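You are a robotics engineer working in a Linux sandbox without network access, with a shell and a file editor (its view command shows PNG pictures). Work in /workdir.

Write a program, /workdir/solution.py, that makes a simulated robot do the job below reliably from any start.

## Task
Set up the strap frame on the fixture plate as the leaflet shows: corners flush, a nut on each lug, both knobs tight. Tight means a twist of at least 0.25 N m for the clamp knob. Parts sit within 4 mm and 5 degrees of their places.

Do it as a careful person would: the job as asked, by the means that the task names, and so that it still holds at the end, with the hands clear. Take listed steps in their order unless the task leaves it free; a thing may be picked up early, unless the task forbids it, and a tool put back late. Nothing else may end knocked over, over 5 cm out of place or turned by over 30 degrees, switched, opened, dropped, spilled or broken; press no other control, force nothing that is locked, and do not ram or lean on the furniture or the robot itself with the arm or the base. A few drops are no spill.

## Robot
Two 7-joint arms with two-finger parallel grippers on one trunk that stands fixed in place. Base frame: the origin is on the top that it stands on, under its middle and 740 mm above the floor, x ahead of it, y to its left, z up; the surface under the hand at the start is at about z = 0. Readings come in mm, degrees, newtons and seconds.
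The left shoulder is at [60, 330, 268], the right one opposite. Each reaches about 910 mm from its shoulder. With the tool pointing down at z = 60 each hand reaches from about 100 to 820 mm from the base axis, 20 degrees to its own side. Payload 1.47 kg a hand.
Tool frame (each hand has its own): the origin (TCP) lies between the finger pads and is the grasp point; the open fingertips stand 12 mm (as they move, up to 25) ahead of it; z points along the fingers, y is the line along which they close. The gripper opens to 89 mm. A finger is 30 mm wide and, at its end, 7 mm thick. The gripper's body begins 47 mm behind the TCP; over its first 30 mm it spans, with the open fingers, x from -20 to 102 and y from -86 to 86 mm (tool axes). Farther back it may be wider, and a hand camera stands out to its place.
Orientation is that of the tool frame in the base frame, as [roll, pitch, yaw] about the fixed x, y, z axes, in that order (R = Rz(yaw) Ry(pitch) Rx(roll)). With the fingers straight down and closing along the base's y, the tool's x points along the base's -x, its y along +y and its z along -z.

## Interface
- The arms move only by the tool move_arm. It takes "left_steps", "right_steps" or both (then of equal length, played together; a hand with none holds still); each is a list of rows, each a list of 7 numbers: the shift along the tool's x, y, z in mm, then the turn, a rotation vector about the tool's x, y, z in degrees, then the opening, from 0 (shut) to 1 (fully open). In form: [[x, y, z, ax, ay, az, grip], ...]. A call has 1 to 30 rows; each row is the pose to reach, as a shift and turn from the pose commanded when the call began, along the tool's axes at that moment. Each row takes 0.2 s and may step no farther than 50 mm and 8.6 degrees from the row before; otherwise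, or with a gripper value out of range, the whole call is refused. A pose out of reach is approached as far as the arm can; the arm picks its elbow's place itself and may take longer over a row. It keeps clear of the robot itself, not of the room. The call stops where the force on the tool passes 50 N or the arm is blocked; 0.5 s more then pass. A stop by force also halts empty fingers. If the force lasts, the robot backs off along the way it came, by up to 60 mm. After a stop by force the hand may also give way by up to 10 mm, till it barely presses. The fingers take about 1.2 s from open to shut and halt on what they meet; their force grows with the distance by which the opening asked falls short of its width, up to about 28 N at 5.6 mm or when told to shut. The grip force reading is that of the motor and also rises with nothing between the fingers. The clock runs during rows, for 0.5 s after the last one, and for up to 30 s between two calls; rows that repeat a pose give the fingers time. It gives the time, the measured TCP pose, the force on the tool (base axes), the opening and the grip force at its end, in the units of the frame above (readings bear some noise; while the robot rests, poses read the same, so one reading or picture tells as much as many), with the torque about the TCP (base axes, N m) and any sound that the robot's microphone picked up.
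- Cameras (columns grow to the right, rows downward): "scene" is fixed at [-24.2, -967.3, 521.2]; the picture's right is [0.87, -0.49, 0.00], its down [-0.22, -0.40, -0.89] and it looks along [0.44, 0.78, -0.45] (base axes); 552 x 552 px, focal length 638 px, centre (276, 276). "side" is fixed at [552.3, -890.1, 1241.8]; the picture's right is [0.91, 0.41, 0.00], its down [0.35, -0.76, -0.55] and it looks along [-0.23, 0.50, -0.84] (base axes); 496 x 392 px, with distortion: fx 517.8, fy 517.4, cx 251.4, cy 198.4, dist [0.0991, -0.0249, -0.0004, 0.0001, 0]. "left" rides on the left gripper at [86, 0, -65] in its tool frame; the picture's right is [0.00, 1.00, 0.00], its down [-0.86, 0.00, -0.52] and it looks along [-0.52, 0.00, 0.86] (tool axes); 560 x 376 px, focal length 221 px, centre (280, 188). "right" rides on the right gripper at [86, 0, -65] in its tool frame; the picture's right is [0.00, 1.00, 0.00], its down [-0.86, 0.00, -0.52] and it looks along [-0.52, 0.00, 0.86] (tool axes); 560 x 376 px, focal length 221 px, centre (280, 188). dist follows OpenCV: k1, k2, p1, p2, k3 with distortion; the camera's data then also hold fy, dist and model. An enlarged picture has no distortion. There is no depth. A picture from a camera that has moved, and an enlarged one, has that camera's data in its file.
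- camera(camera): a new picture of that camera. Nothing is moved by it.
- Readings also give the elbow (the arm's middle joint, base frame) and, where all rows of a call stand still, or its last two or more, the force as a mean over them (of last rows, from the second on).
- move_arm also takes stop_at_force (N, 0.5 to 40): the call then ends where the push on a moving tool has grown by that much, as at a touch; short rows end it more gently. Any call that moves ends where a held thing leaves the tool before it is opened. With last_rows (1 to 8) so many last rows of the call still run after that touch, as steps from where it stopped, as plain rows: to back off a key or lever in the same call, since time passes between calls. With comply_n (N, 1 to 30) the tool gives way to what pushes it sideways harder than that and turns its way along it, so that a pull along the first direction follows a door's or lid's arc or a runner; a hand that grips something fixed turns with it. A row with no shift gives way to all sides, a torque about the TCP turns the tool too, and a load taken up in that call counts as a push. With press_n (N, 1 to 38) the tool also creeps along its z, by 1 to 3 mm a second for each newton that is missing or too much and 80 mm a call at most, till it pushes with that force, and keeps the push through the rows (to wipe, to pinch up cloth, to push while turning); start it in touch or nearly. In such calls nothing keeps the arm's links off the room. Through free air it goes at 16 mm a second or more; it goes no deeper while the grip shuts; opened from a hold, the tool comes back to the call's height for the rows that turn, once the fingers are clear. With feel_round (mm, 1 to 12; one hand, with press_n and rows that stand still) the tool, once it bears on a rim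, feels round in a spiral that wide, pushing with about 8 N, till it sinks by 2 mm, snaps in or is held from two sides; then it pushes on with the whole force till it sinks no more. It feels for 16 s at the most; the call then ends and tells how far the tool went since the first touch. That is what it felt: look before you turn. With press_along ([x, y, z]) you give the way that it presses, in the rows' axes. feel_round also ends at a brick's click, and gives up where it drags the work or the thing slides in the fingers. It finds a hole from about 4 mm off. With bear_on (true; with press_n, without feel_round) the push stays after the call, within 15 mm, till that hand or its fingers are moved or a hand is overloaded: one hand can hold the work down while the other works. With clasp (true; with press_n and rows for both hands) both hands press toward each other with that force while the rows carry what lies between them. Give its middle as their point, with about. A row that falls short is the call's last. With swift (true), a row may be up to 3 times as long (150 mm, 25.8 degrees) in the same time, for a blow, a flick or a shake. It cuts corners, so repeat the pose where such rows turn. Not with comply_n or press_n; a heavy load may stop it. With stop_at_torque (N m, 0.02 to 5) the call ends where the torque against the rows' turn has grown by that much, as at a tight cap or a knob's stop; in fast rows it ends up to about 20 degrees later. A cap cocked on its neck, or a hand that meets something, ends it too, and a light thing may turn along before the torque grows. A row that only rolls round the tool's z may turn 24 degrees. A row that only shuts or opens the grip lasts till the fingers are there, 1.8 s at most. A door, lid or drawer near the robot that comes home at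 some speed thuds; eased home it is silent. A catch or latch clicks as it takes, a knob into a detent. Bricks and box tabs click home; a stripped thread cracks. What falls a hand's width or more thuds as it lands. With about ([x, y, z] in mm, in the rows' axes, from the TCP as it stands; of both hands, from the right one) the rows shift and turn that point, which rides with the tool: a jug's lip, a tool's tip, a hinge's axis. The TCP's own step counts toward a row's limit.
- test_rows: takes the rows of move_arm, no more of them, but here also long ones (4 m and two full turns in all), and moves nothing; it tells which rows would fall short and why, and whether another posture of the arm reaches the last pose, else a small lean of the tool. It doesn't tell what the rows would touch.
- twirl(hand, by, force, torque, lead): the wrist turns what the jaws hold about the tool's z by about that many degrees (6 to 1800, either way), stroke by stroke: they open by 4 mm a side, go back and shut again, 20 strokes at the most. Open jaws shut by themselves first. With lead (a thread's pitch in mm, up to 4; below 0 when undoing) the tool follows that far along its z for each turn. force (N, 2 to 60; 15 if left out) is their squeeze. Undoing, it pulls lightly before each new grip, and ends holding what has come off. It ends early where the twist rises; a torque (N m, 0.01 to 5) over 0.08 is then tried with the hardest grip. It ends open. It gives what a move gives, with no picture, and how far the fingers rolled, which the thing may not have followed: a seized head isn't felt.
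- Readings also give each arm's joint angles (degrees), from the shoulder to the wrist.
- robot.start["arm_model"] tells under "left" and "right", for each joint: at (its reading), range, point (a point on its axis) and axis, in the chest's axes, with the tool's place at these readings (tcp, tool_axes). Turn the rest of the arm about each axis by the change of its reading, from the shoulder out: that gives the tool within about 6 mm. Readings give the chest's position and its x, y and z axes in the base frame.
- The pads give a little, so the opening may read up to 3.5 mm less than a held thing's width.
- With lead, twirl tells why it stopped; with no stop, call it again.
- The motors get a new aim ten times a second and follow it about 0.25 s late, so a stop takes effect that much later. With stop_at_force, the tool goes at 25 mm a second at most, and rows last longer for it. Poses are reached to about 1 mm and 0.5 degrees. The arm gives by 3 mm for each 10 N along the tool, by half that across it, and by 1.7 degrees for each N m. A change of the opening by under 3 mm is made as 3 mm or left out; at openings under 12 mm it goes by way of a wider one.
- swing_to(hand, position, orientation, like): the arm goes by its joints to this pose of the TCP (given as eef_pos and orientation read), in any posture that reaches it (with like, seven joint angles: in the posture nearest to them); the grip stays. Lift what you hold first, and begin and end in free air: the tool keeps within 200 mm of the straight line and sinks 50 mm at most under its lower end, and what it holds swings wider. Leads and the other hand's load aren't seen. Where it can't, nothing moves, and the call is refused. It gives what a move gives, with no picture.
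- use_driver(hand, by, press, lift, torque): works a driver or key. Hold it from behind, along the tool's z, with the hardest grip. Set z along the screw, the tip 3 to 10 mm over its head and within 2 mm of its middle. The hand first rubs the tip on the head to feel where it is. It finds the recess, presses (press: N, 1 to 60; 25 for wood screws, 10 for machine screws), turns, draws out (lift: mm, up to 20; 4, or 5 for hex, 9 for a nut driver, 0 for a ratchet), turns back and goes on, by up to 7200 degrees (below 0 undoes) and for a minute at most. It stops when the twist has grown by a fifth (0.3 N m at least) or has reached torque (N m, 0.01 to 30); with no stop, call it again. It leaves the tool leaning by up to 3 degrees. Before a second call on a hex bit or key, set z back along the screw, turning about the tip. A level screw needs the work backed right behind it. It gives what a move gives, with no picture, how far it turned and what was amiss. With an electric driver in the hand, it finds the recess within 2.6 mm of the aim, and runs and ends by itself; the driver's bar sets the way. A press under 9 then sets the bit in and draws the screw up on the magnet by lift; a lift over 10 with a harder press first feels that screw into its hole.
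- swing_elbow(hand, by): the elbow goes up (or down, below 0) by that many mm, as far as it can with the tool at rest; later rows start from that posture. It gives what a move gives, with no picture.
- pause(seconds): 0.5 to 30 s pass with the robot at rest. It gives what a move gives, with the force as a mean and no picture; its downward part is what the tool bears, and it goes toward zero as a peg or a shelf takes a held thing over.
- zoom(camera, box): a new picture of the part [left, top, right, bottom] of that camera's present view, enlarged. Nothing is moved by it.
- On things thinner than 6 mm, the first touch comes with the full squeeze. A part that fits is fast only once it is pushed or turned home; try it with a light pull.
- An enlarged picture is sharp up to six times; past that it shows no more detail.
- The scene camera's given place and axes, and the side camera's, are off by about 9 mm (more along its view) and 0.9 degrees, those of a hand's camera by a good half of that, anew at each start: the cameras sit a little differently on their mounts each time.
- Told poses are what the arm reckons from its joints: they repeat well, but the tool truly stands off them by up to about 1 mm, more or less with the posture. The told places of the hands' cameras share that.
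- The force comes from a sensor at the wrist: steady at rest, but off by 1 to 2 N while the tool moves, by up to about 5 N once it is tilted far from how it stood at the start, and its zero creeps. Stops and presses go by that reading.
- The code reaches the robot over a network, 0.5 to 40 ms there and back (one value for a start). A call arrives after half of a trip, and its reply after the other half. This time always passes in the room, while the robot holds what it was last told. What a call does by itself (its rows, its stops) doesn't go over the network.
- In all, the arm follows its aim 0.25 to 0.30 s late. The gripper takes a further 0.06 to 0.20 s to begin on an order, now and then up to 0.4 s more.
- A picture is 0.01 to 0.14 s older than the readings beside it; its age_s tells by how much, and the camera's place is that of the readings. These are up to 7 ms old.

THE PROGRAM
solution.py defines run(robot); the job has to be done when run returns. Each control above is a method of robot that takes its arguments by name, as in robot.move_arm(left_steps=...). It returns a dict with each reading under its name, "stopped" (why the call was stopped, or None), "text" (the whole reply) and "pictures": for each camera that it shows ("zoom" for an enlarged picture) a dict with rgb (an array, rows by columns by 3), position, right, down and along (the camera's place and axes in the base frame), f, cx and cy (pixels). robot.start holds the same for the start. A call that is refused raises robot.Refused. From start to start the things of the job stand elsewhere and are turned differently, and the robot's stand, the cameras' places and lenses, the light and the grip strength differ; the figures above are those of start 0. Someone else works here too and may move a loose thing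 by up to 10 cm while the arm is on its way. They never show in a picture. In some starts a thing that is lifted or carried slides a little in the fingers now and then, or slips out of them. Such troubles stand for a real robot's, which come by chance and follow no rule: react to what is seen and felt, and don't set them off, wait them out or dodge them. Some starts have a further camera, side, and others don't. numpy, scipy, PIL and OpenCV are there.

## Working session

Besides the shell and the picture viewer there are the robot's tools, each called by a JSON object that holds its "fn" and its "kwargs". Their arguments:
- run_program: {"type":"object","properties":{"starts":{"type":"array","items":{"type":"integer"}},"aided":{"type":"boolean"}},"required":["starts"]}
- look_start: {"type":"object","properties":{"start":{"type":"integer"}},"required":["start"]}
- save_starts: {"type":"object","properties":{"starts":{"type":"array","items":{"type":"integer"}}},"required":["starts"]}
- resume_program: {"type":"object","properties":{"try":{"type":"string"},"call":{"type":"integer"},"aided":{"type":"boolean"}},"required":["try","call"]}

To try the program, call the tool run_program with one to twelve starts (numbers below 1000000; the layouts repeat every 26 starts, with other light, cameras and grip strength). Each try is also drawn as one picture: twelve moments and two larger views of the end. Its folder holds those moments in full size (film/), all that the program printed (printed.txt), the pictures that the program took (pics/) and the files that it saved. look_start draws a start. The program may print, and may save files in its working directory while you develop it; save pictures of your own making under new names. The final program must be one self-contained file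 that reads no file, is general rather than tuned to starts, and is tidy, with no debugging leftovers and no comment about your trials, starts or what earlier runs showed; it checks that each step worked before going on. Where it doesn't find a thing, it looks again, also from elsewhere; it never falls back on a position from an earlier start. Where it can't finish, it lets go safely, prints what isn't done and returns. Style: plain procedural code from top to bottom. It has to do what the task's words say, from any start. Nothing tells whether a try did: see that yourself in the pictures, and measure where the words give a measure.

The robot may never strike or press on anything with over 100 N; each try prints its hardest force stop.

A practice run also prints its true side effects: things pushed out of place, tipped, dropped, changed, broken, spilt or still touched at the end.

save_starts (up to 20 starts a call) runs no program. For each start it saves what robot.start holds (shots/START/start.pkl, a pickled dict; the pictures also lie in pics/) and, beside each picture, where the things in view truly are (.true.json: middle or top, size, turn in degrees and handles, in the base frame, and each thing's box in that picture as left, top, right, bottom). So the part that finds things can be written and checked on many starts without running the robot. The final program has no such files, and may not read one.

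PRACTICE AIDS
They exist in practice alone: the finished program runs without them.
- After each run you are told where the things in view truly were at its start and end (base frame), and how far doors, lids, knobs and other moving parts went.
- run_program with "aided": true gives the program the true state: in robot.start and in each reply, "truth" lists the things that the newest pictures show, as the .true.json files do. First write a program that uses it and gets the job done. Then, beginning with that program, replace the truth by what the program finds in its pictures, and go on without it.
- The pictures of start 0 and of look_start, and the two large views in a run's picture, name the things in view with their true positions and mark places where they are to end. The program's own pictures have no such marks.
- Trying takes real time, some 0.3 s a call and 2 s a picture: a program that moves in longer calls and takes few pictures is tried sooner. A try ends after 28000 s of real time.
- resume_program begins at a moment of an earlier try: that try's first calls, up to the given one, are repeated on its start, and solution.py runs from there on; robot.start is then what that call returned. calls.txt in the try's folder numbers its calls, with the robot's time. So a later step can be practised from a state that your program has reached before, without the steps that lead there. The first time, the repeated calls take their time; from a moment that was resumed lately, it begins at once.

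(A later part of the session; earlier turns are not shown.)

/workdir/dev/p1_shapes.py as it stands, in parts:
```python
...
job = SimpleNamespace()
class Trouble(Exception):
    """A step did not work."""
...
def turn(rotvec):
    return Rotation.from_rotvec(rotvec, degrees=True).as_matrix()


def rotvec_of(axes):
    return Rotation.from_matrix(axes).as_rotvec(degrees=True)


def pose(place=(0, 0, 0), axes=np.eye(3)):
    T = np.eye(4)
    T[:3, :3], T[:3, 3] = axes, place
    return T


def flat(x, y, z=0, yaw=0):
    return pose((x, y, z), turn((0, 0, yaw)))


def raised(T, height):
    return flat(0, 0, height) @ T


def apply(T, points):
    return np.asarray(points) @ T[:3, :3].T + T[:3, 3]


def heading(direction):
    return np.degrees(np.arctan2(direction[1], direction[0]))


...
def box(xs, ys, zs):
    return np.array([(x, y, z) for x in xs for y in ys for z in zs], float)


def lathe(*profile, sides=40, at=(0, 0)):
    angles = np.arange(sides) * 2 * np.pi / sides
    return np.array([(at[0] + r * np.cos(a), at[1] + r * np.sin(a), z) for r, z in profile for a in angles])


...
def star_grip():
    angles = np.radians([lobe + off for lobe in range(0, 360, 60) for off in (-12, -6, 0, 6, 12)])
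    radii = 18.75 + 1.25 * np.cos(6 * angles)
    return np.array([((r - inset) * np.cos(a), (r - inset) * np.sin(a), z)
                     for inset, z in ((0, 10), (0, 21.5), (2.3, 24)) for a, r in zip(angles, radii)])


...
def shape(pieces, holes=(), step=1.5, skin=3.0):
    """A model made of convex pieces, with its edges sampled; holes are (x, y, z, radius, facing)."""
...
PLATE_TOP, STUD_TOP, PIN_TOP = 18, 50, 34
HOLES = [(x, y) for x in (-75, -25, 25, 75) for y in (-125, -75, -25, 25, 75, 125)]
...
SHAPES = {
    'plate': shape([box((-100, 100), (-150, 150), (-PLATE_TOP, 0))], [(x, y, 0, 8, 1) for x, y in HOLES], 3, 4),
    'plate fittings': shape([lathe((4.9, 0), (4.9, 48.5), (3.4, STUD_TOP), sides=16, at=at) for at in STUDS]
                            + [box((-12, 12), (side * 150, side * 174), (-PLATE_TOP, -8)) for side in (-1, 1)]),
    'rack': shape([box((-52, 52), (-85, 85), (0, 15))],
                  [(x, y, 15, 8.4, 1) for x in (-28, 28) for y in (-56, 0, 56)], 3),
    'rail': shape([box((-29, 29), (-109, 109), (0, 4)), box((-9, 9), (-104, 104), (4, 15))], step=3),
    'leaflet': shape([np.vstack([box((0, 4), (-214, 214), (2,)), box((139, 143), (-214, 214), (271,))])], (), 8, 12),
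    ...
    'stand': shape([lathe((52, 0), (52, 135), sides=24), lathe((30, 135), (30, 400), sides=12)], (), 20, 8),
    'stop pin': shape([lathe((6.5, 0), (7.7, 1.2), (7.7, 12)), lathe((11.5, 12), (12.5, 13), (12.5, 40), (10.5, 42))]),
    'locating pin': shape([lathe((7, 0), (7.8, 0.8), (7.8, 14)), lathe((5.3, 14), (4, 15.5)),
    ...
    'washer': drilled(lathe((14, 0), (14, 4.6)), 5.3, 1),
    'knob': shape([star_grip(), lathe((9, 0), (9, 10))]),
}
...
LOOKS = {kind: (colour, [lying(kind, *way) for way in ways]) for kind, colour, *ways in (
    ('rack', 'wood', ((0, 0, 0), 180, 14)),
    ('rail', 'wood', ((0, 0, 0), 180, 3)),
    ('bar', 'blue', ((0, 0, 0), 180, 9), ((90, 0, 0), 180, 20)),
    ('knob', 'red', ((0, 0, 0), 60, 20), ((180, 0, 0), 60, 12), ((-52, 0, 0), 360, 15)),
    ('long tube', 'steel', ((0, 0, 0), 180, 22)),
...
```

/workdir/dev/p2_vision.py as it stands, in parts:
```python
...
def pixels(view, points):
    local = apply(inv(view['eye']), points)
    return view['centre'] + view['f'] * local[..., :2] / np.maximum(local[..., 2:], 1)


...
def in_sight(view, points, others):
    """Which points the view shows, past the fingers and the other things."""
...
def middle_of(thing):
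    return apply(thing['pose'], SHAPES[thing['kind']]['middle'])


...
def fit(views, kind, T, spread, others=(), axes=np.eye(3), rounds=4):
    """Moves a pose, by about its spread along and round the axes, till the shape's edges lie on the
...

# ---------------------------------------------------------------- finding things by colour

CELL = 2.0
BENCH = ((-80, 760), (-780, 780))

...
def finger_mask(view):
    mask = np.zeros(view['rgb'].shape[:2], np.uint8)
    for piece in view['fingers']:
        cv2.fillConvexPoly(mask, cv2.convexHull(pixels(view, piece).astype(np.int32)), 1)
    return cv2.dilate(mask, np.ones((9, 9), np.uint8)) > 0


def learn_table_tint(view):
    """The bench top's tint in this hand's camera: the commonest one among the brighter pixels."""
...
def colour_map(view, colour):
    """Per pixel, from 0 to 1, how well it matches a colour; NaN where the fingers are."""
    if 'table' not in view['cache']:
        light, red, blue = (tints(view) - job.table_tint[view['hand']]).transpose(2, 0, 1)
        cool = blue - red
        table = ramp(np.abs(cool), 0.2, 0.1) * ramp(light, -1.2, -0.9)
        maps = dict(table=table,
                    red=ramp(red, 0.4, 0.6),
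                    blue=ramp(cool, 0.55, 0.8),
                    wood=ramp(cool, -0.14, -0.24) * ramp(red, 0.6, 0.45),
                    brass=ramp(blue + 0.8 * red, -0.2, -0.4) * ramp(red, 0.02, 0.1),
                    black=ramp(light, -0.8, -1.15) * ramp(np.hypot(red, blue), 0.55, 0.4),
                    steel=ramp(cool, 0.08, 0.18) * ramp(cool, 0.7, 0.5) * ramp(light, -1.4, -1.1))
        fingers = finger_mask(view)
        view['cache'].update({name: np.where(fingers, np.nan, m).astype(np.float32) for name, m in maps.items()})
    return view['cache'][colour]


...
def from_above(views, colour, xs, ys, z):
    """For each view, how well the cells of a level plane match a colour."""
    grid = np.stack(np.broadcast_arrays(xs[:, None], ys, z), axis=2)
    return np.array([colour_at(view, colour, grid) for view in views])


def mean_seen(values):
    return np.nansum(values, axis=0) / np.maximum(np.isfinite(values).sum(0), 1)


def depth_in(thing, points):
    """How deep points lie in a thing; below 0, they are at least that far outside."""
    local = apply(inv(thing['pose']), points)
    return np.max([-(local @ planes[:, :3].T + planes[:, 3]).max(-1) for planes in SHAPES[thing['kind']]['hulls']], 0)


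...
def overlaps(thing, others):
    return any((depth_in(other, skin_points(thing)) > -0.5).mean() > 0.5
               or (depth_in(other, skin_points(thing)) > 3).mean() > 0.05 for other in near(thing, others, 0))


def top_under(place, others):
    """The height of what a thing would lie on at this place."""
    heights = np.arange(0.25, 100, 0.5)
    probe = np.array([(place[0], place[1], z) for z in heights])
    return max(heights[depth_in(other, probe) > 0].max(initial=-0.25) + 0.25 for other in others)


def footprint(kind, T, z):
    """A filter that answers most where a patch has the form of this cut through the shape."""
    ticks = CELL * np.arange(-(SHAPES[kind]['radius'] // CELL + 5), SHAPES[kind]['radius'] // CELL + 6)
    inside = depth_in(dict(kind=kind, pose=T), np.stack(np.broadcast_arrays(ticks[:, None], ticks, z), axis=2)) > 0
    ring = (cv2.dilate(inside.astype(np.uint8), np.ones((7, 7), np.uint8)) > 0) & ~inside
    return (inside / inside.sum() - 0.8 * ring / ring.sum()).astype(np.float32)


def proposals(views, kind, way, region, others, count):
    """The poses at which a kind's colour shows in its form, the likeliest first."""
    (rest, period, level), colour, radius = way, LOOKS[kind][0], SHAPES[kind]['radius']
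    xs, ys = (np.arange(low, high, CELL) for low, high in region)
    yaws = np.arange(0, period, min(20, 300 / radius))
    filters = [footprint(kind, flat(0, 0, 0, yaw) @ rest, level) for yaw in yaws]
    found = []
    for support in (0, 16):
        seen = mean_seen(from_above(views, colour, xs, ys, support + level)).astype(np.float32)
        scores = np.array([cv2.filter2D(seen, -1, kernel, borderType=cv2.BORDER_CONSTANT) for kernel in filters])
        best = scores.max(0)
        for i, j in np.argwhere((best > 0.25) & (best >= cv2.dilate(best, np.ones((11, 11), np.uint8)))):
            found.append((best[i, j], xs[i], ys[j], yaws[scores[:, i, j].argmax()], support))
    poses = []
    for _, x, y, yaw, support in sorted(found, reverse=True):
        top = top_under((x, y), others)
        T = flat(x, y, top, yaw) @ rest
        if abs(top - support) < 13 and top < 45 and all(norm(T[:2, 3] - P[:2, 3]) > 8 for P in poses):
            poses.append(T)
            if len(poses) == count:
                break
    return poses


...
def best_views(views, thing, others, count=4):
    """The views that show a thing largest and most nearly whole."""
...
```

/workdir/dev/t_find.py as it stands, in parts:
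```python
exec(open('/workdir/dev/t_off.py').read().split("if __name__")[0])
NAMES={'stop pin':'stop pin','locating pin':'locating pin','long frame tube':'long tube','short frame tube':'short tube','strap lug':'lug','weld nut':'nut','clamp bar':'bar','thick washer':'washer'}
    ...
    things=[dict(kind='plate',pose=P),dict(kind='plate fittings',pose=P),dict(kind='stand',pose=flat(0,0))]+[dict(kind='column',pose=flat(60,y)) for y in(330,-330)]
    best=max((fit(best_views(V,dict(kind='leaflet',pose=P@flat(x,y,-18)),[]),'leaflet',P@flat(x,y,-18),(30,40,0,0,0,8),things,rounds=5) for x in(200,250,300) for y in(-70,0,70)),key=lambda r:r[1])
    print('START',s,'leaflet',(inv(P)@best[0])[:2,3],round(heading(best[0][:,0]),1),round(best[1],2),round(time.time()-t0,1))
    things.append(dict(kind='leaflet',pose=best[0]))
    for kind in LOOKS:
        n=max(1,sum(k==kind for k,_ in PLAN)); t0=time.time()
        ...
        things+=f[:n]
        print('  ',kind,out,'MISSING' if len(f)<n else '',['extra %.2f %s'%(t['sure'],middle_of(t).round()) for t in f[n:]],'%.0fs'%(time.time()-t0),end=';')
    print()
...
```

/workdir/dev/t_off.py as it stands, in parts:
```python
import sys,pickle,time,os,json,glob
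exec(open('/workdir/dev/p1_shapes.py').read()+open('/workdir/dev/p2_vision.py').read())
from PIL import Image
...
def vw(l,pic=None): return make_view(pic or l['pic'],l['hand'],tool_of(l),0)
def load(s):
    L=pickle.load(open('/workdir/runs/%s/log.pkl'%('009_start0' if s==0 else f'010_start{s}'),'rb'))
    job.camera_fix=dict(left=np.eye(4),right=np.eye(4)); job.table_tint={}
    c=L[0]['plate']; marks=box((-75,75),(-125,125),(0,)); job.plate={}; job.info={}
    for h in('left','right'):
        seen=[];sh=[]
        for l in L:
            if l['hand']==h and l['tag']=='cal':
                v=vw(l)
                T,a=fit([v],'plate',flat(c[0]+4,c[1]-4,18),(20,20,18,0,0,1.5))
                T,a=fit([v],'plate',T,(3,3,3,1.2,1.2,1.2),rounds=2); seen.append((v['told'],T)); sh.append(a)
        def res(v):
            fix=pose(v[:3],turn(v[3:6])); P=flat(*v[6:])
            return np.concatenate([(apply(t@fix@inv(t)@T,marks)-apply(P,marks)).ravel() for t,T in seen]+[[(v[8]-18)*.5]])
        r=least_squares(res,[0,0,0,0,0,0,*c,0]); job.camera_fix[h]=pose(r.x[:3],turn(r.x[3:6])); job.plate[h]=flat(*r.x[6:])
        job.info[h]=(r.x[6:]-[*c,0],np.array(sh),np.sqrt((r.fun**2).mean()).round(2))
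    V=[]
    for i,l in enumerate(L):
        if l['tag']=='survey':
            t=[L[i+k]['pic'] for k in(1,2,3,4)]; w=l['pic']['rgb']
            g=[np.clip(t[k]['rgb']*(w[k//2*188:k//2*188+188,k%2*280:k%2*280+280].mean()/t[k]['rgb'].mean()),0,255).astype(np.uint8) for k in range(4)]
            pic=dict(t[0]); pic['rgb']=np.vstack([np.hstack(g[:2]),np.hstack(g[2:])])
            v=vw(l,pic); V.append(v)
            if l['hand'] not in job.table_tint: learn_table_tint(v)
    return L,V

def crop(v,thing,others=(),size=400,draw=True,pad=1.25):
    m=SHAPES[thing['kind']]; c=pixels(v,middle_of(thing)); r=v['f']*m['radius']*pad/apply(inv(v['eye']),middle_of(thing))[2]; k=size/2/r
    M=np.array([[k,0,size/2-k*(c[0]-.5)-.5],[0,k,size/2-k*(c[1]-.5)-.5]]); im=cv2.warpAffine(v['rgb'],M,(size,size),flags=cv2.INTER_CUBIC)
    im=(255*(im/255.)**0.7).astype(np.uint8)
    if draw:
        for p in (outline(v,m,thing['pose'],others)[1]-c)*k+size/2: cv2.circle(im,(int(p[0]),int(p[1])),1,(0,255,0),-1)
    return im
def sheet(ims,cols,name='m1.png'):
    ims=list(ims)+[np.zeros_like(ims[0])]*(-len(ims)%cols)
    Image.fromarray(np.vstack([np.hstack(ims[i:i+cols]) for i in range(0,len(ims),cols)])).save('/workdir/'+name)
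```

View /workdir/m1.png

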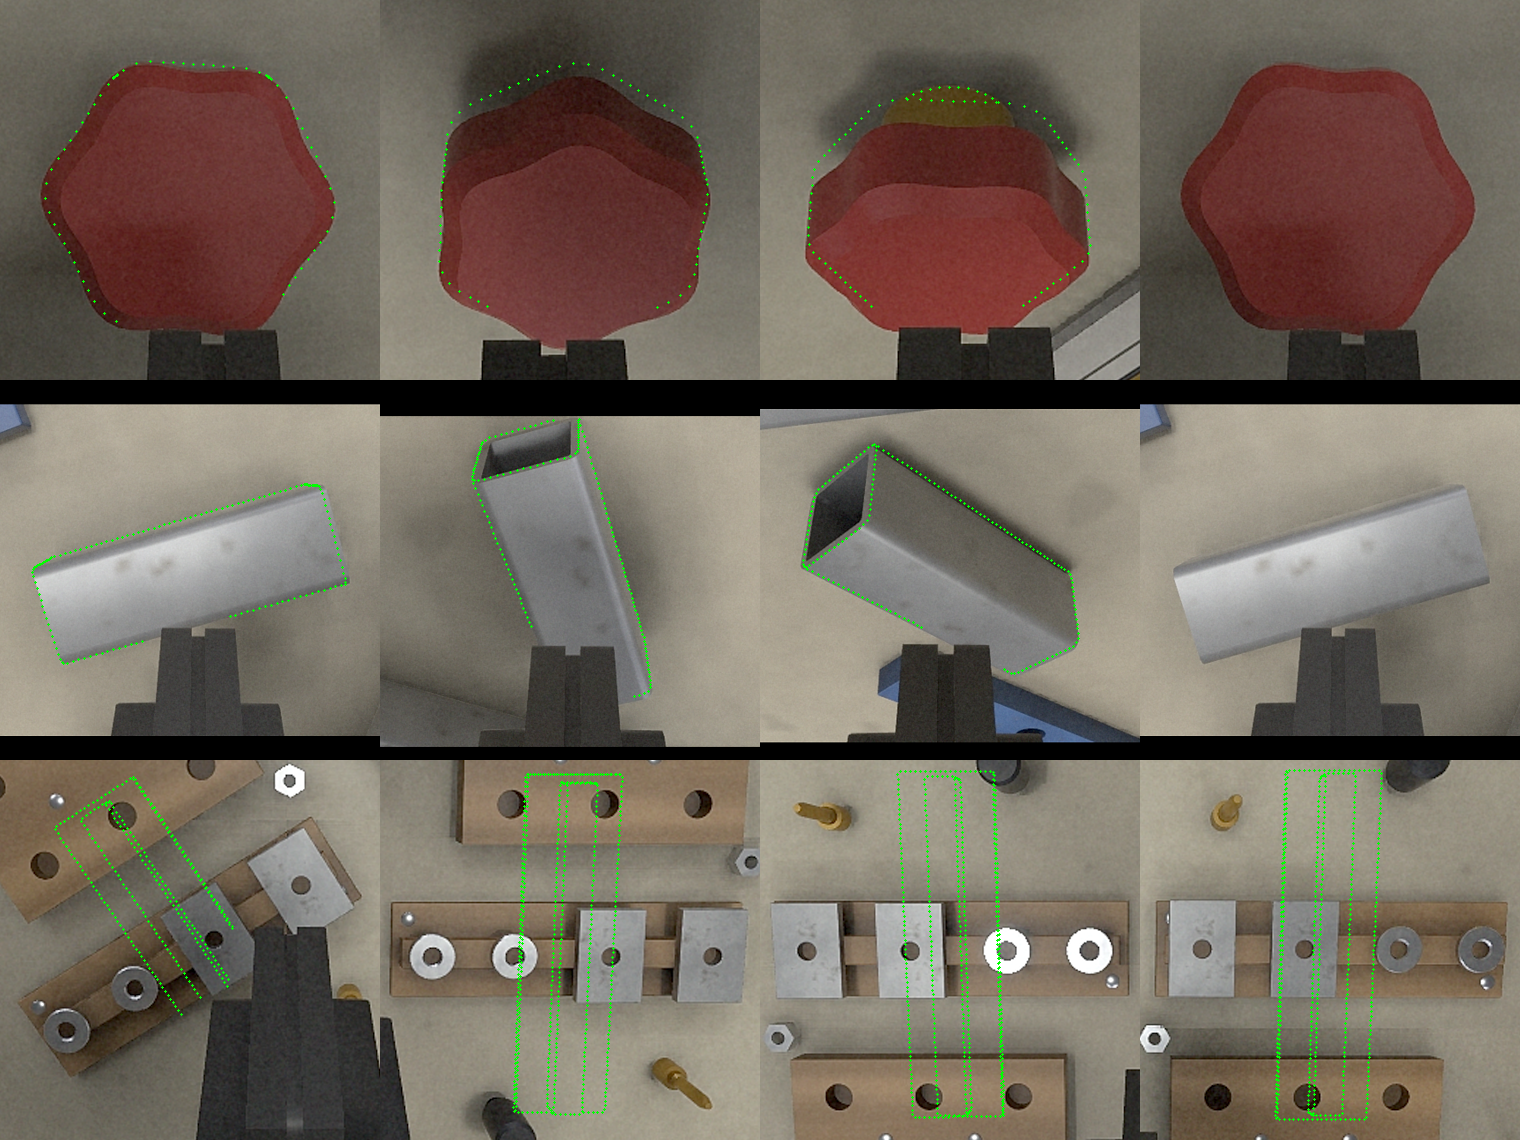

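```bash
cd /workdir; python - <<'E'
v=open('dev/p2_vision.py').read()
v=v.replace('''

# ---------------------------------------------------------------- finding things by colour
''','''

def calibrate(views, plate):
    """Finds how one hand's camera sits on its mount, from its views of the plate. Gives the plate's pose."""
    marks, sightings = np.array([(x, y, 0) for x, y in HOLES], float), []
    for view in views:
        seen = in_sight(view, apply(plate, marks), ())
        if seen.sum() >= 10:
            T, _ = fit([view], 'plate', plate, (20, 20, 18, 0, 0, 2))
            T, share = fit([view], 'plate', T, (3, 3, 3, 1.2, 1.2, 1.2), rounds=2)
            if share > 0.55:
                sightings.append((view, marks[seen], pixels(view, apply(T, marks[seen]))))
    if len(sightings) < 3:
        raise Trouble('the plate shows in too few pictures')

    def misses(values):
        fix, T = pose(values[:3], turn(values[3:6])), flat(*values[6:])
        return np.concatenate([((pixels(dict(view, eye=view['told'] @ fix), apply(T, points)) - seen_at).ravel()
                                * 200 / view['f']) for view, points, seen_at in sightings]
                              + [values[:3] / 8, values[3:6], [3 * (values[8] - PLATE_TOP)]])

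    best = least_squares(misses, [0] * 6 + [*plate[:3, 3], heading(plate[:, 0])], loss='soft_l1', f_scale=0.5).x
    for view in views:
        job.camera_fix[view['hand']] = pose(best[:3], turn(best[3:6]))
        view['eye'] = view['told'] @ job.camera_fix[view['hand']]
    return flat(*best[6:])


# ---------------------------------------------------------------- finding things by colour
''')
open('dev/p2_vision.py','w').write(v)
s=open('dev/t_off.py').read()
a=s.index("    for h in('left','right'):\n        seen"); b=s.index("    V=[]")
s=s[:a]+s[b:]
s=s.replace("    return L,V\n","""    for h in('left','right'):
        job.plate[h]=calibrate([vw(l) for l in L if l['hand']==h and l['tag']=='cal']+[v for v in V if v['hand']==h],flat(c[0]+4,c[1]-4,18))
    return L,V
""")
open('dev/t_off.py','w').write(s)
E
cat > /tmp/a.py <<'E'
exec(open('/workdir/dev/t_off.py').read())
for s in range(13):
    L,V=load(s); print(s,*[np.r_[job.plate[h][:3,3]-L[0]['plate'],heading(job.plate[h][:,0]),job.camera_fix[h][:3,3],rotvec_of(job.camera_fix[h][:3,:3])] for h in job.plate])
E
cat > /tmp/b.py <<'E'
exec(open('/workdir/dev/t_off.py').read())
L,V=load(0); P=flat(*L[0]['plate']); things=pickle.load(open('/tmp/things0.pkl','rb'))
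ls=[l for l in L if l['tag']=='knob']; vs=[vw(l) for l in ls]
t=min([t for t in things if t['kind']=='knob'],key=lambda t:norm(middle_of(t)-ls[0]['at']))
T0=flat(*t['pose'][:2,3],0,heading(t['pose'][:,0]))
def mk(p):
    R,dr,z0,z1,z2,ins,rh=p
    angles = np.radians([lobe + off for lobe in range(0, 360, 60) for off in (-12, -6, 0, 6, 12)])
    radii = R-dr + dr * np.cos(6 * angles)
    g=np.array([((r - inset) * np.cos(a), (r - inset) * np.sin(a), z) for inset, z in ((0, z0), (0, z1), (ins, z2)) for a, r in zip(angles, radii)])
    SHAPES['knob']=shape([g,lathe((rh,0),(rh,z0),sides=24)],skin=10)
    T,sh=fit(vs,'knob',T0,(3,3,0,0,0,10)); return sh,T
p=np.array([20,1.25,14,25,27.5,2.3,9.]); best,T0=mk(p)
for st in(1.5,1,.5,.3):
  for rep in range(2):
    for i in range(7):
        for d in(st,-st):
            q=p.copy(); q[i]+=d*(1,.3,1,1,1,.5,.6)[i]
            if q[4]<=q[3]+.3: continue
            sh,T=mk(q)
            if sh>best: best,p,T0=sh,q,T
  print(best,p)
mk(p)
ims=[crop(v,dict(kind='knob',pose=T0),size=380) for v in vs[:3]]+[crop(vs[2],dict(kind='knob',pose=T0),size=380,draw=False)]
r=dict(kind='rail',pose=P@flat(80,-312,-18,0)); r['pose'],sh=fit(V[4:8],'rail',r['pose'],(3,3,0,0,0,2)); print(sh,inv(P)@r['pose'][:,3])
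ims+=[crop(v,r,size=380,pad=1.05) for v in V[4:8]]
sheet(ims,4)
E
export OMP_NUM_THREADS=1 OPENBLAS_NUM_THREADS=1; (python /tmp/a.py > /tmp/a.txt 2>&1 &  python /tmp/b.py > /tmp/b.txt 2>&1; wait); cat /tmp/a.txt /tmp/b.txt
```

```text
0 [ 0.07 -0.35  0.89 -0.06 -0.39  1.18  7.65 -0.15  0.15 -0.57] [ 0.11  1.46  0.01  0.03 -1.78 -3.16 -0.13 -0.08  0.64 -0.12]
1 [-0.73 -0.3   0.05 -0.06 -4.32  5.85 -2.33  0.74  0.5  -0.09] [-0.95  2.23  0.69  0.12 -8.53 -4.71 16.6   0.31  0.02 -0.46]
2 [-0.25  0.35  0.03 -0.02  0.68 -1.67  6.98 -0.57  0.21  0.03] [ 0.52  1.04  0.51 -0.01  4.29  2.59  1.56 -0.08  0.02  0.6 ]
3 [ 0.37 -0.11  0.15  0.03  3.09  2.64  9.08  0.25  0.37 -0.15] [-1.12  0.51 -0.02  0.04 -3.47 -1.72 14.7  -0.11 -0.39 -0.08]
4 [-0.1   0.57  0.24 -0.09 -1.03 -7.7  -3.06 -0.3  -0.19 -0.39] [ 0.82 -0.76 -0.73  0.02  1.84  2.67 -1.47  0.22 -0.56 -0.45]
5 [-0.15 -0.55  0.27  0.04 -0.21 -0.02  5.57 -0.08 -0.19 -0.27] [-1.07 -1.35 -0.04 -0.02  0.57 -1.76 -1.07  0.05  0.01  0.03]
6 [ 1.43 -0.74 -0.12  0.02 -4.35 -1.14 12.86  0.13  0.12  0.28] [-0.81 -1.43 -0.04  0.03  4.34 -0.09  5.87  0.05 -0.24 -0.44]
7 [-1.01  0.06  0.08 -0.05 -1.18 -2.7  -0.53 -0.7  -0.16  0.46] [-0.2   1.3  -0.07 -0.03 -6.2  -2.39 -0.38  0.17 -0.37  0.16]
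8 [ 0.26 -0.51  0.21 -0.04 -5.47 -4.37 11.41 -0.25  0.46 -0.38] [-0.12 -1.46  0.05  0.03  3.04 -2.91  5.77  0.08 -0.23  0.18]
9 [-0.51 -0.22  0.01  0.03  3.1   2.21  5.44 -0.13  0.03  0.23] [-1.17 -0.43 -0.35 -0.08  3.07 -3.55  3.5   0.5  -0.03  0.03]
10 [-0.15  0.07  0.09 -0.04 -1.09 -4.3  -6.33 -0.06 -0.12  0.47] [-1.    1.35 -0.23  0.11 -6.11  0.76  2.81  0.44  0.02  0.08]
11 [ 0.4   0.6  -0.07  0.12 -0.86  0.86  2.81  0.13  0.15  0.06] [ -0.56   1.7   -0.11   0.1    0.4   -0.52 -10.14   0.31   0.38  -0.06]
12 [-0.19 -0.02  0.04 -0.02  0.44 -0.06  8.1  -0.49 -0.27 -0.7 ] [-0.19  1.63  0.1  -0.01  1.62  2.28 -0.7  -0.16 -0.2   0.05]
0.7161315660900595 [20.    2.15 14.   25.   27.5   3.05  9.9 ]
0.7865282231708866 [20.    1.85 14.   24.   27.5   3.55  9.3 ]
0.8041409704585425 [20.    1.7  14.   24.   27.5   3.55  9.6 ]
0.8146222239681183 [20.    1.7  14.   24.3  27.2   3.7   9.42]
0.5170187533225793 [  79.56 -312.11  -18.      1.  ]
```

View /workdir/m1.png

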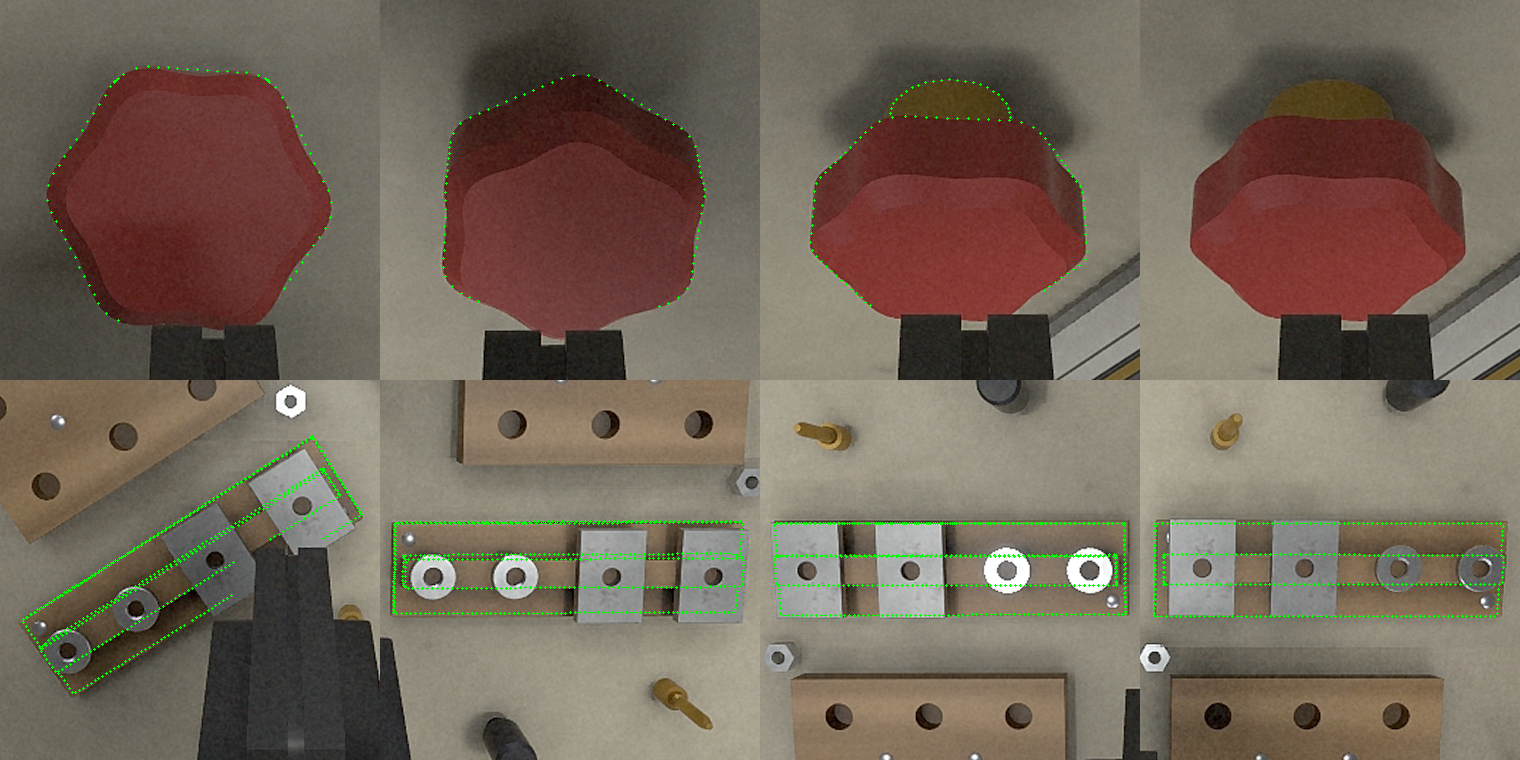

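```bash
cd /workdir; python - <<'E'
p=open('dev/p1_shapes.py').read()
p=p.replace("radii = 18.75 + 1.25 * np.cos(6 * angles)","radii = 18.3 + 1.7 * np.cos(6 * angles)").replace("((0, 10), (0, 21.5), (2.3, 24))","((0, 14), (0, 24.4), (3.5, 27.5))").replace("lathe((9, 0), (9, 10))","lathe((9.4, 0), (9.4, 14))")
p=p.replace("('knob', 'red', ((0, 0, 0), 60, 20), ((180, 0, 0), 60, 12), ((-52, 0, 0), 360, 15))","('knob', 'red', ((0, 0, 0), 60, 23), ((180, 0, 0), 60, 12), ((-60, 0, 0), 360, 17))")
p=p.replace("('rail', 'wood',","('rail', 'wood and steel',")
p=p.replace("box((-9, 9), (-104, 104), (4, 15))","box((-9, 9), (-102, 102), (4, 15))")
p=p.replace("    'stop pin': shape(","    'clutter': shape([box((-7, 7), (-7, 7), (-120, 0))], (), 20, 7),\n    'stop pin': shape(")
open('dev/p1_shapes.py','w').write(p)
v=open('dev/p2_vision.py').read()
v=v.replace("""        fingers = finger_mask(view)
        view['cache']""","""        maps['wood and steel'] = np.maximum(maps['wood'], 0.6 * maps['steel'])
        fingers = finger_mask(view)
        view['cache']""")
v=v.replace("""        if abs(top - support) < 13 and top < 45 and all(norm(T[:2, 3] - P[:2, 3]) > 8 for P in poses):
            poses.append(T)
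""","""        if (abs(top - support) < 13 and top < 45 and all(norm(T[:2, 3] - P[:2, 3]) > 8 for P in poses)
                and not overlaps(dict(kind=kind, pose=raised(T, 6)), others)):
            poses.append(T)
""")
v=v.replace("""            found.append((best[i, j], xs[i]""","""            if on_bench((xs[i], ys[j]), 0):
                found.append((best[i, j], xs[i]""")
v=v.replace("""def top_under(place, others):""","""def on_bench(place, margin):
    return (job.bench[:, :2] @ place[:2] + job.bench[:, 2]).max() < -margin


def top_under(place, others):""")
v+='''

def spot_plate(view):
    """The plate's rough pose: a blue-grey slab with the yellow stripe along its front. None if it is not seen."""
    xs, ys = (np.arange(low, high, CELL) for low, high in BENCH)
    slab = np.nan_to_num(1 - from_above([view], 'table', xs, ys, PLATE_TOP)[0], nan=0.5)
    yellow, brown = (np.nan_to_num(from_above([view], colour, xs, ys, PLATE_TOP)[0]) for colour in ('brass', 'wood'))
    slab, yellow = slab * (1 - brown), cv2.dilate(yellow, np.ones((5, 5), np.uint8))
    candidates = []
    for yaw in range(0, 360, 4):
        form = footprint('plate', flat(0, 0, 0, yaw), -1)
        score = cv2.filter2D(slab, -1, form, borderType=cv2.BORDER_CONSTANT)
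        for x, y in apply(flat(0, 0, 0, yaw), [(-95, y, 0) for y in range(-135, 136, 30)])[:, :2] / CELL:
            score += 0.05 * np.roll(yellow, (-round(x), -round(y)), (0, 1))
        i, j = np.unravel_index(score.argmax(), score.shape)
        candidates.append((score.max(), xs[i], ys[j], yaw))
    _, x, y, yaw = max(candidates)
    T, _ = fit([view], 'plate', flat(x, y, PLATE_TOP, yaw), (12, 12, 18, 0, 0, 4))
    tipped, share = fit([view], 'plate', T, (3, 3, 3, 1.2, 1.2, 1.2), rounds=2)
    return flat(*tipped[:2, 3], PLATE_TOP, heading(tipped[:, 0])) if share > 0.45 else None


def outline_bench(views):
    """The lines that bound the bench top."""
    xs, ys = (np.arange(low, high, 5.0) for low, high in BENCH)
    bare = (mean_seen(from_above(views, 'table', xs, ys, 0)) > 0.45).astype(np.uint8)
    _, labels = cv2.connectedComponents(cv2.morphologyEx(bare, cv2.MORPH_OPEN, np.ones((5, 5), np.uint8)))
    sizes = np.bincount(labels.ravel())
    i, j = np.nonzero((labels > 0) & (sizes[labels] > 0.15 * sizes[1:].max()))
    return ConvexHull(np.c_[xs[i], ys[j]]).equations


def find_leaflet(views, plate, others):
    """The leaflet's easel, looked for all over the space behind the plate."""
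    fits = []
    for x in range(160, 380, 45):
        for y in range(-150, 151, 60):
            T = plate @ flat(x, y, -PLATE_TOP)
            fits.append(fit(best_views(views, dict(kind='leaflet', pose=T), ()), 'leaflet', T,
                            (30, 40, 0, 0, 0, 10), others, rounds=5))
    T, share = max(fits, key=lambda found: found[1])
    return [dict(kind='leaflet', pose=T)] if share > 0.45 else []


def find_clutter(views, known):
    """Posts that fill whatever else stands on the bench: space where no view sees through to the bare top."""
    xs, ys = (np.arange(low, high, 12.0) for low, high in BENCH)
    grid = np.stack(np.broadcast_arrays(xs[:, None], ys, 0), axis=2)
    solid = np.array([[on_bench(place, 0) for place in row] for row in grid])
    for thing in known:
        for z in (2, 20, 100, 200, 260):
            solid &= depth_in(thing, grid + (0, 0, z)) < -14
        if thing['kind'] == 'leaflet':
            solid &= np.abs(apply(inv(thing['pose']), grid)[..., :2] - (150, 0)).__lt__((165, 235)).sum(2) < 2
    tops = np.zeros(solid.shape)
    for z in range(15, 120, 15):
        bare = from_above(views, 'table', xs, ys, z)
        solid &= (np.isfinite(bare).sum(0) > 1) & (np.nan_to_num(bare).max(0) < 0.5)
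        solid = cv2.morphologyEx(solid.astype(np.uint8), cv2.MORPH_OPEN, np.ones((3, 3), np.uint8)) > 0
        tops[solid] = z + 10
    return [dict(kind='clutter', pose=flat(xs[i], ys[j], tops[i, j])) for i, j in np.argwhere(tops)]
'''
v=v.replace("solid &= np.abs(apply(inv(thing['pose']), grid)[..., :2] - (150, 0)).__lt__((165, 235)).sum(2) < 2","solid &= (np.abs(apply(inv(thing['pose']), grid)[..., :2] - (150, 0)) > (165, 235)).any(2)")
open('dev/p2_vision.py','w').write(v)
t=open('dev/t_find.py').read()
a=t.index("    best=max("); b=t.index("    for kind in LOOKS")
t=t[:a]+'''    f=[l for l in L if l['tag']=='first'][0]; v=vw(f); v['eye']=v['told']; keep=job.table_tint['left']; learn_table_tint(v); T=spot_plate(v); job.table_tint['left']=keep
    print('START',s,'spot',None if T is None else ((inv(P)@T)[:2,3].round(),round(heading(T[:,0]),1)),round(time.time()-t0),end=' ')
    job.bench=outline_bench(V); lf=find_leaflet(V,P,things); things+=lf
    print('leaflet',[((inv(P)@l['pose'])[:2,3].round(),round(heading(l['pose'][:,0]))) for l in lf],round(time.time()-t0))
'''+t[b:]
t=t.replace("print('  ',kind,out,'MISSING' if len(f)<n else '',['extra %.2f %s'%(t['sure'],middle_of(t).round()) for t in f[n:]],'%.0fs'%(time.time()-t0),end=';')","print(kind[:8],*out,'MISSING' if len(f)<n else '',*['X%.2f%s'%(t['sure'],middle_of(t).round().astype(int)) for t in f[n:]],end='; ')")
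t=t.replace("    print()\n","""    c=find_clutter(V,things); print('clutter',len(c),[fn([(inv(P)@u['pose'])[:3,3] for u in c],axis=0).round() for fn in(np.min,np.max)] if c else '')
    things+=c
""")
open('dev/t_find.py','w').write(t)
E
export OMP_NUM_THREADS=1 OPENBLAS_NUM_THREADS=1; (python dev/t_find.py 0 1 2 4 5 6 > /tmp/a.txt 2>&1 &  python dev/t_find.py 3 7 8 9 10 11 12 > /tmp/b.txt 2>&1; wait); cat /tmp/a.txt /tmp/b.txt
```

```text
START 0 spot (array([-4., -1.]), np.float64(-0.7)) 1 leaflet [(array([245.,  10.]), -2)] 4
rack 0.88 ; rail 0.51 ; bar 0.85 0.80 ; knob 0.79 0.78 ; long tub 0.69 L6 0.68 ; stop pin 0.90 0.85 0.84 0.82  X0.46[ 682 -604   21]; locating 0.82 0.72  X0.47[ 263 -577    7]; lug 0.85 0.80  X0.39[402   9  21]; short tu 0.61 0.53  X0.38[247 239  38]; washer 0.87 0.85  X0.33[385 211  27]; nut 0.83 0.60 ; clutter 231 [array([-219., -444.,    7.]), array([333., 696.,  97.])]
START 1 spot (array([-0., -0.]), np.float64(-0.2)) 1 leaflet [(array([236.,   1.]), 1)] 3
rack 0.78 ; rail 0.45  X0.32[159 657   8]; bar 0.94 0.93 ; knob 0.90 0.67 ; long tub 0.63 0.48 L5 ; stop pin 0.84 0.70 0.60 L2 0.48 e238  X0.31[ 571 -468   21]; locating 0.77 0.75 ; lug 0.79 0.78  X0.45[360 -89  21]; short tu 0.65 L3 0.63 ; washer 0.81 0.77  X0.32[450 235  27]; nut 0.73 0.65 L4 ; clutter 283 [array([-217., -450.,    7.]), array([347., 714.,  97.])]
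START 2 spot (array([-3., -3.]), np.float64(0.0)) 1 leaflet [(array([252., -17.]), -2)] 3
rack 0.88 ; rail 0.49 ; bar 0.91 0.85 ; knob 0.93 0.88 ; long tub 0.55 e5 L11 0.51 ; stop pin 0.92 0.89 0.88 0.88  X0.44[ 623 -617   21]; locating 0.76 0.76  X0.38[ 688 -557    7]; lug 0.80 0.77  X0.36[402  11  21]; short tu 0.79 0.61 ; washer 0.86 0.81 ; nut 0.69 0.67 ; clutter 252 [array([-219., -528.,    7.]), array([321., 696.,  97.])]
START 4 spot (array([8., 5.]), np.float64(-0.5)) 1 leaflet [(array([231.,  26.]), 3)] 3
rack 0.91 ; rail 0.45 ; bar 0.89 0.89 ; knob 0.96 0.95 ; long tub 0.56 0.43  X0.34[412 157  30]; stop pin 0.87 0.87 0.86 0.69  X0.33[ 693 -318   13]; locating 0.81 0.79  X0.40[ 181 -223    7]; lug 0.77 0.69 ; short tu 0.71 0.53  X0.36[148 512  38]; washer MISSING; nut 0.88 0.45  X0.43[355  -2   9]; clutter 131 [array([-183., -816.,    7.]), array([ 333., -420.,   67.])]
START 5 spot (array([-1.,  1.]), np.float64(-0.3)) 1 leaflet [(array([251.,  -3.]), 0)] 3
rack 0.89 ; rail 0.44 ; bar 0.94 0.90 ; knob 0.96 0.86 ; long tub 0.61 0.52  X0.39[ 559 -615   12]; stop pin 0.91 0.89 0.76 0.39 e3 L90  X0.38[ 680 -308   21]; locating 0.80 0.76  X0.32[ 709 -227   24]; lug 0.82 0.79  X0.31[216 578   3]; short tu 0.70 0.56  X0.37[ 574 -690   12]; washer 0.32 0.31  X0.31[314 652  27]; nut 0.78 e3 0.68  X0.37[ 569 -730    4]; clutter 378 [array([-243., -888.,    7.]), array([ 357., -420.,   97.])]
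START 6 spot (array([3., 1.]), np.float64(0.3)) 1 leaflet [(array([249., 132.]), -2)] 3
rack 0.90 ; rail 0.52 ; bar 0.88 0.85 ; knob 0.95 0.86 ; long tub 0.58 e3 0.54  X0.31[411 -69  30]; stop pin 0.93 0.91 0.85 0.64  X0.53[ 678 -510   13]; locating 0.73 0.71 e3  X0.37[ 688 -459    7]; lug 0.79 0.71  X0.34[ 411 -142   21]; short tu 0.63 0.56 ; washer 0.85 0.84 ; nut 0.47 0.43  X0.33[456 364  34]; clutter 389 [array([-207., -520.,    7.]), array([321., 776.,  97.])]
START 3 spot (array([-1., -6.]), np.float64(-0.1)) 1 leaflet [(array([213., -20.]), -5)] 3
rack 0.87 ; rail 0.46  X0.31[210 508   8]; bar 0.89 0.80 ; knob 0.96 0.95 ; long tub 0.57 0.53 e3 L2  X0.31[411 -92  30]; stop pin 0.91 0.83 0.83 0.74 L90  X0.39[ 684 -617   13]; locating 0.78 0.73  X0.31[ 679 -641    7]; lug 0.87 0.79  X0.35[ 410 -241   21]; short tu 0.71 0.59  X0.42[169 234  38]; washer 0.32 MISSING; nut 0.66 0.64 ; clutter 192 [array([-219., -468.,    7.]), array([309., 684.,  97.])]
START 7 spot (array([-4.,  2.]), np.float64(0.5)) 1 leaflet [(array([249.,   5.]), 2)] 3
rack 0.82 ; rail 0.37 ; bar 0.92 0.92 ; knob 0.94 0.90 ; long tub 0.66 0.50 e4 L2 ; stop pin 0.91 0.88 0.84 0.82  X0.50[ -19 -623   13]; locating 0.77 0.76  X0.38[ 698 -431   24]; lug 0.35 e112 0.31 e460 ; short tu 0.61 0.61  X0.37[167 334  38]; washer 0.32 0.30 ; nut 0.73 0.63  X0.47[ 465 -109    9]; clutter 533 [array([-219., -736.,    7.]), array([333., 776.,  97.])]
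START 8 spot (array([3., 3.]), np.float64(-0.5)) 1 leaflet [(array([246., -37.]), 0)] 3
rack 0.85 ; rail 0.38  X0.33[ 708 -247    8]; bar 0.92 0.88 ; knob 0.93 0.91 ; long tub 0.66 0.33 e5 ; stop pin 0.86 0.85 0.82 0.43 e255 L90  X0.40[ 679 -310   21]; locating 0.81 0.73 ; lug 0.79 0.77  X0.36[411  58  21]; short tu 0.65 0.57 e6 L17  X0.34[224 517  38]; washer 0.86 0.84  X0.31[454 477  27]; nut 0.79 0.36 e4 L90  X0.31[225 558  30]; clutter 75 [array([-279., -876.,    7.]), array([ 369., -408.,   52.])]
START 9 spot (array([-5., -3.]), np.float64(0.3)) 1 leaflet [(array([230.,  38.]), 1)] 3
rack 0.88 ; rail 0.34  X0.33[207 757   8]; bar 0.93 0.90 ; knob 0.96 0.85 ; long tub 0.63 0.60 ; stop pin 0.93 e3 0.89 0.53 e10 L179 0.46 e5 L180  X0.45[ 696 -357   21]; locating 0.82 0.78  X0.34[ 697 -282   24]; lug 0.49 e16 MISSING; short tu 0.79 0.61  X0.39[572 155  42]; washer 0.30 MISSING; nut 0.68 0.52  X0.46[ 29 283  21]; clutter 57 [array([-219., -538.,    7.]), array([357., 638.,  37.])]
START 10 spot (array([4., 2.]), np.float64(0.4)) 1 leaflet [(array([249.,  20.]), 1)] 3
rack 0.87 ; rail 0.42 ; bar 0.92 0.85 ; knob 0.94 0.87 ; long tub 0.57 0.49 ; stop pin 0.90 0.81 0.79 0.71 L90  X0.34[ 677 -304   21]; locating 0.83 0.81 ; lug 0.81 0.79  X0.37[401 310  21]; short tu 0.73 0.69  X0.49[593  94  35]; washer 0.88 0.86  X0.35[367 399  27]; nut 0.77 e558 L90 0.60  X0.49[ 575 -154    4]; clutter 227 [array([-279., -900.,    7.]), array([ 369., -408.,   82.])]
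START 11 spot (array([ 1., -1.]), np.float64(0.0)) 1 leaflet [(array([239.,  40.]), 0)] 3
rack 0.86 ; rail MISSING; bar 0.82 0.62 ; knob 0.93 0.73 ; long tub 0.72 0.57 ; stop pin 0.92 0.88 0.73 0.50 e5 L176  X0.42[ 10 199  13]; locating 0.76 0.76  X0.36[ 700 -330   24]; lug 0.50 e15 0.39 e103  X0.35[401 210  21]; short tu 0.68 0.61  X0.31[581  99  42]; washer 0.30 MISSING; nut 0.61 L1 0.47  X0.33[238 444  31]; clutter 361 [array([-279., -836.,    7.]), array([357., 688.,  97.])]
START 12 spot (array([-4.,  2.]), np.float64(-0.8)) 1 leaflet [(array([253.,  25.]), 1)] 3
rack 0.85 ; rail MISSING; bar 0.94 0.91 ; knob 0.94 0.82 ; long tub 0.74 0.71 ; stop pin 0.90 0.83 e3 0.70 L74 0.46 e5 L175  X0.44[-10 243  13]; locating 0.70 e3 0.68 e3  X0.36[ 686 -358    7]; lug 0.35 e356 0.32 e116  X0.31[375 450   3]; short tu 0.70 0.63  X0.36[254 374  38]; washer 0.30 MISSING; nut 0.66 0.57 L1  X0.31[191 166  30]; clutter 160 [array([-219., -440.,    7.]), array([321., 688.,  97.])]
```

```bash
cd /workdir; cat > dev/t_map.py <<'E'
exec(open('/workdir/dev/t_off.py').read())
ims=[]
for s in map(int,sys.argv[1:]):
    L,V=load(s); job.bench=outline_bench(V); things=pickle.load(open(f'/tmp/things{s}.pkl','rb'))
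    xs,ys=(np.arange(a,b,2.) for a,b in BENCH)
    o=sum(mean_seen(from_above(V,k,xs,ys,8))[...,None]*np.array(c) for k,c in dict(table=(90,90,60),red=(255,0,0),blue=(0,0,255),wood=(170,80,0),brass=(60,185,0),black=(200,0,200),steel=(0,200,200)).items())
    o=np.ascontiguousarray(np.clip(o,0,255).astype(np.uint8))
    for t in things:
        p=(apply(t['pose'],SHAPES[t['kind']]['corners'])[:,1::-1]-(ys[0],xs[0]))/2
        if t['kind']=='clutter': cv2.circle(o,tuple(p.mean(0).astype(int)),1,(255,255,0),-1)
        else: cv2.polylines(o,[cv2.convexHull(p.astype(np.int32))],True,(255,255,255),1)
    ims.append(o[::-1,::-1])
sheet(ims,2)
E
python dev/t_map.py 7 9 11 12 1 8
```

```text
(no output)
```

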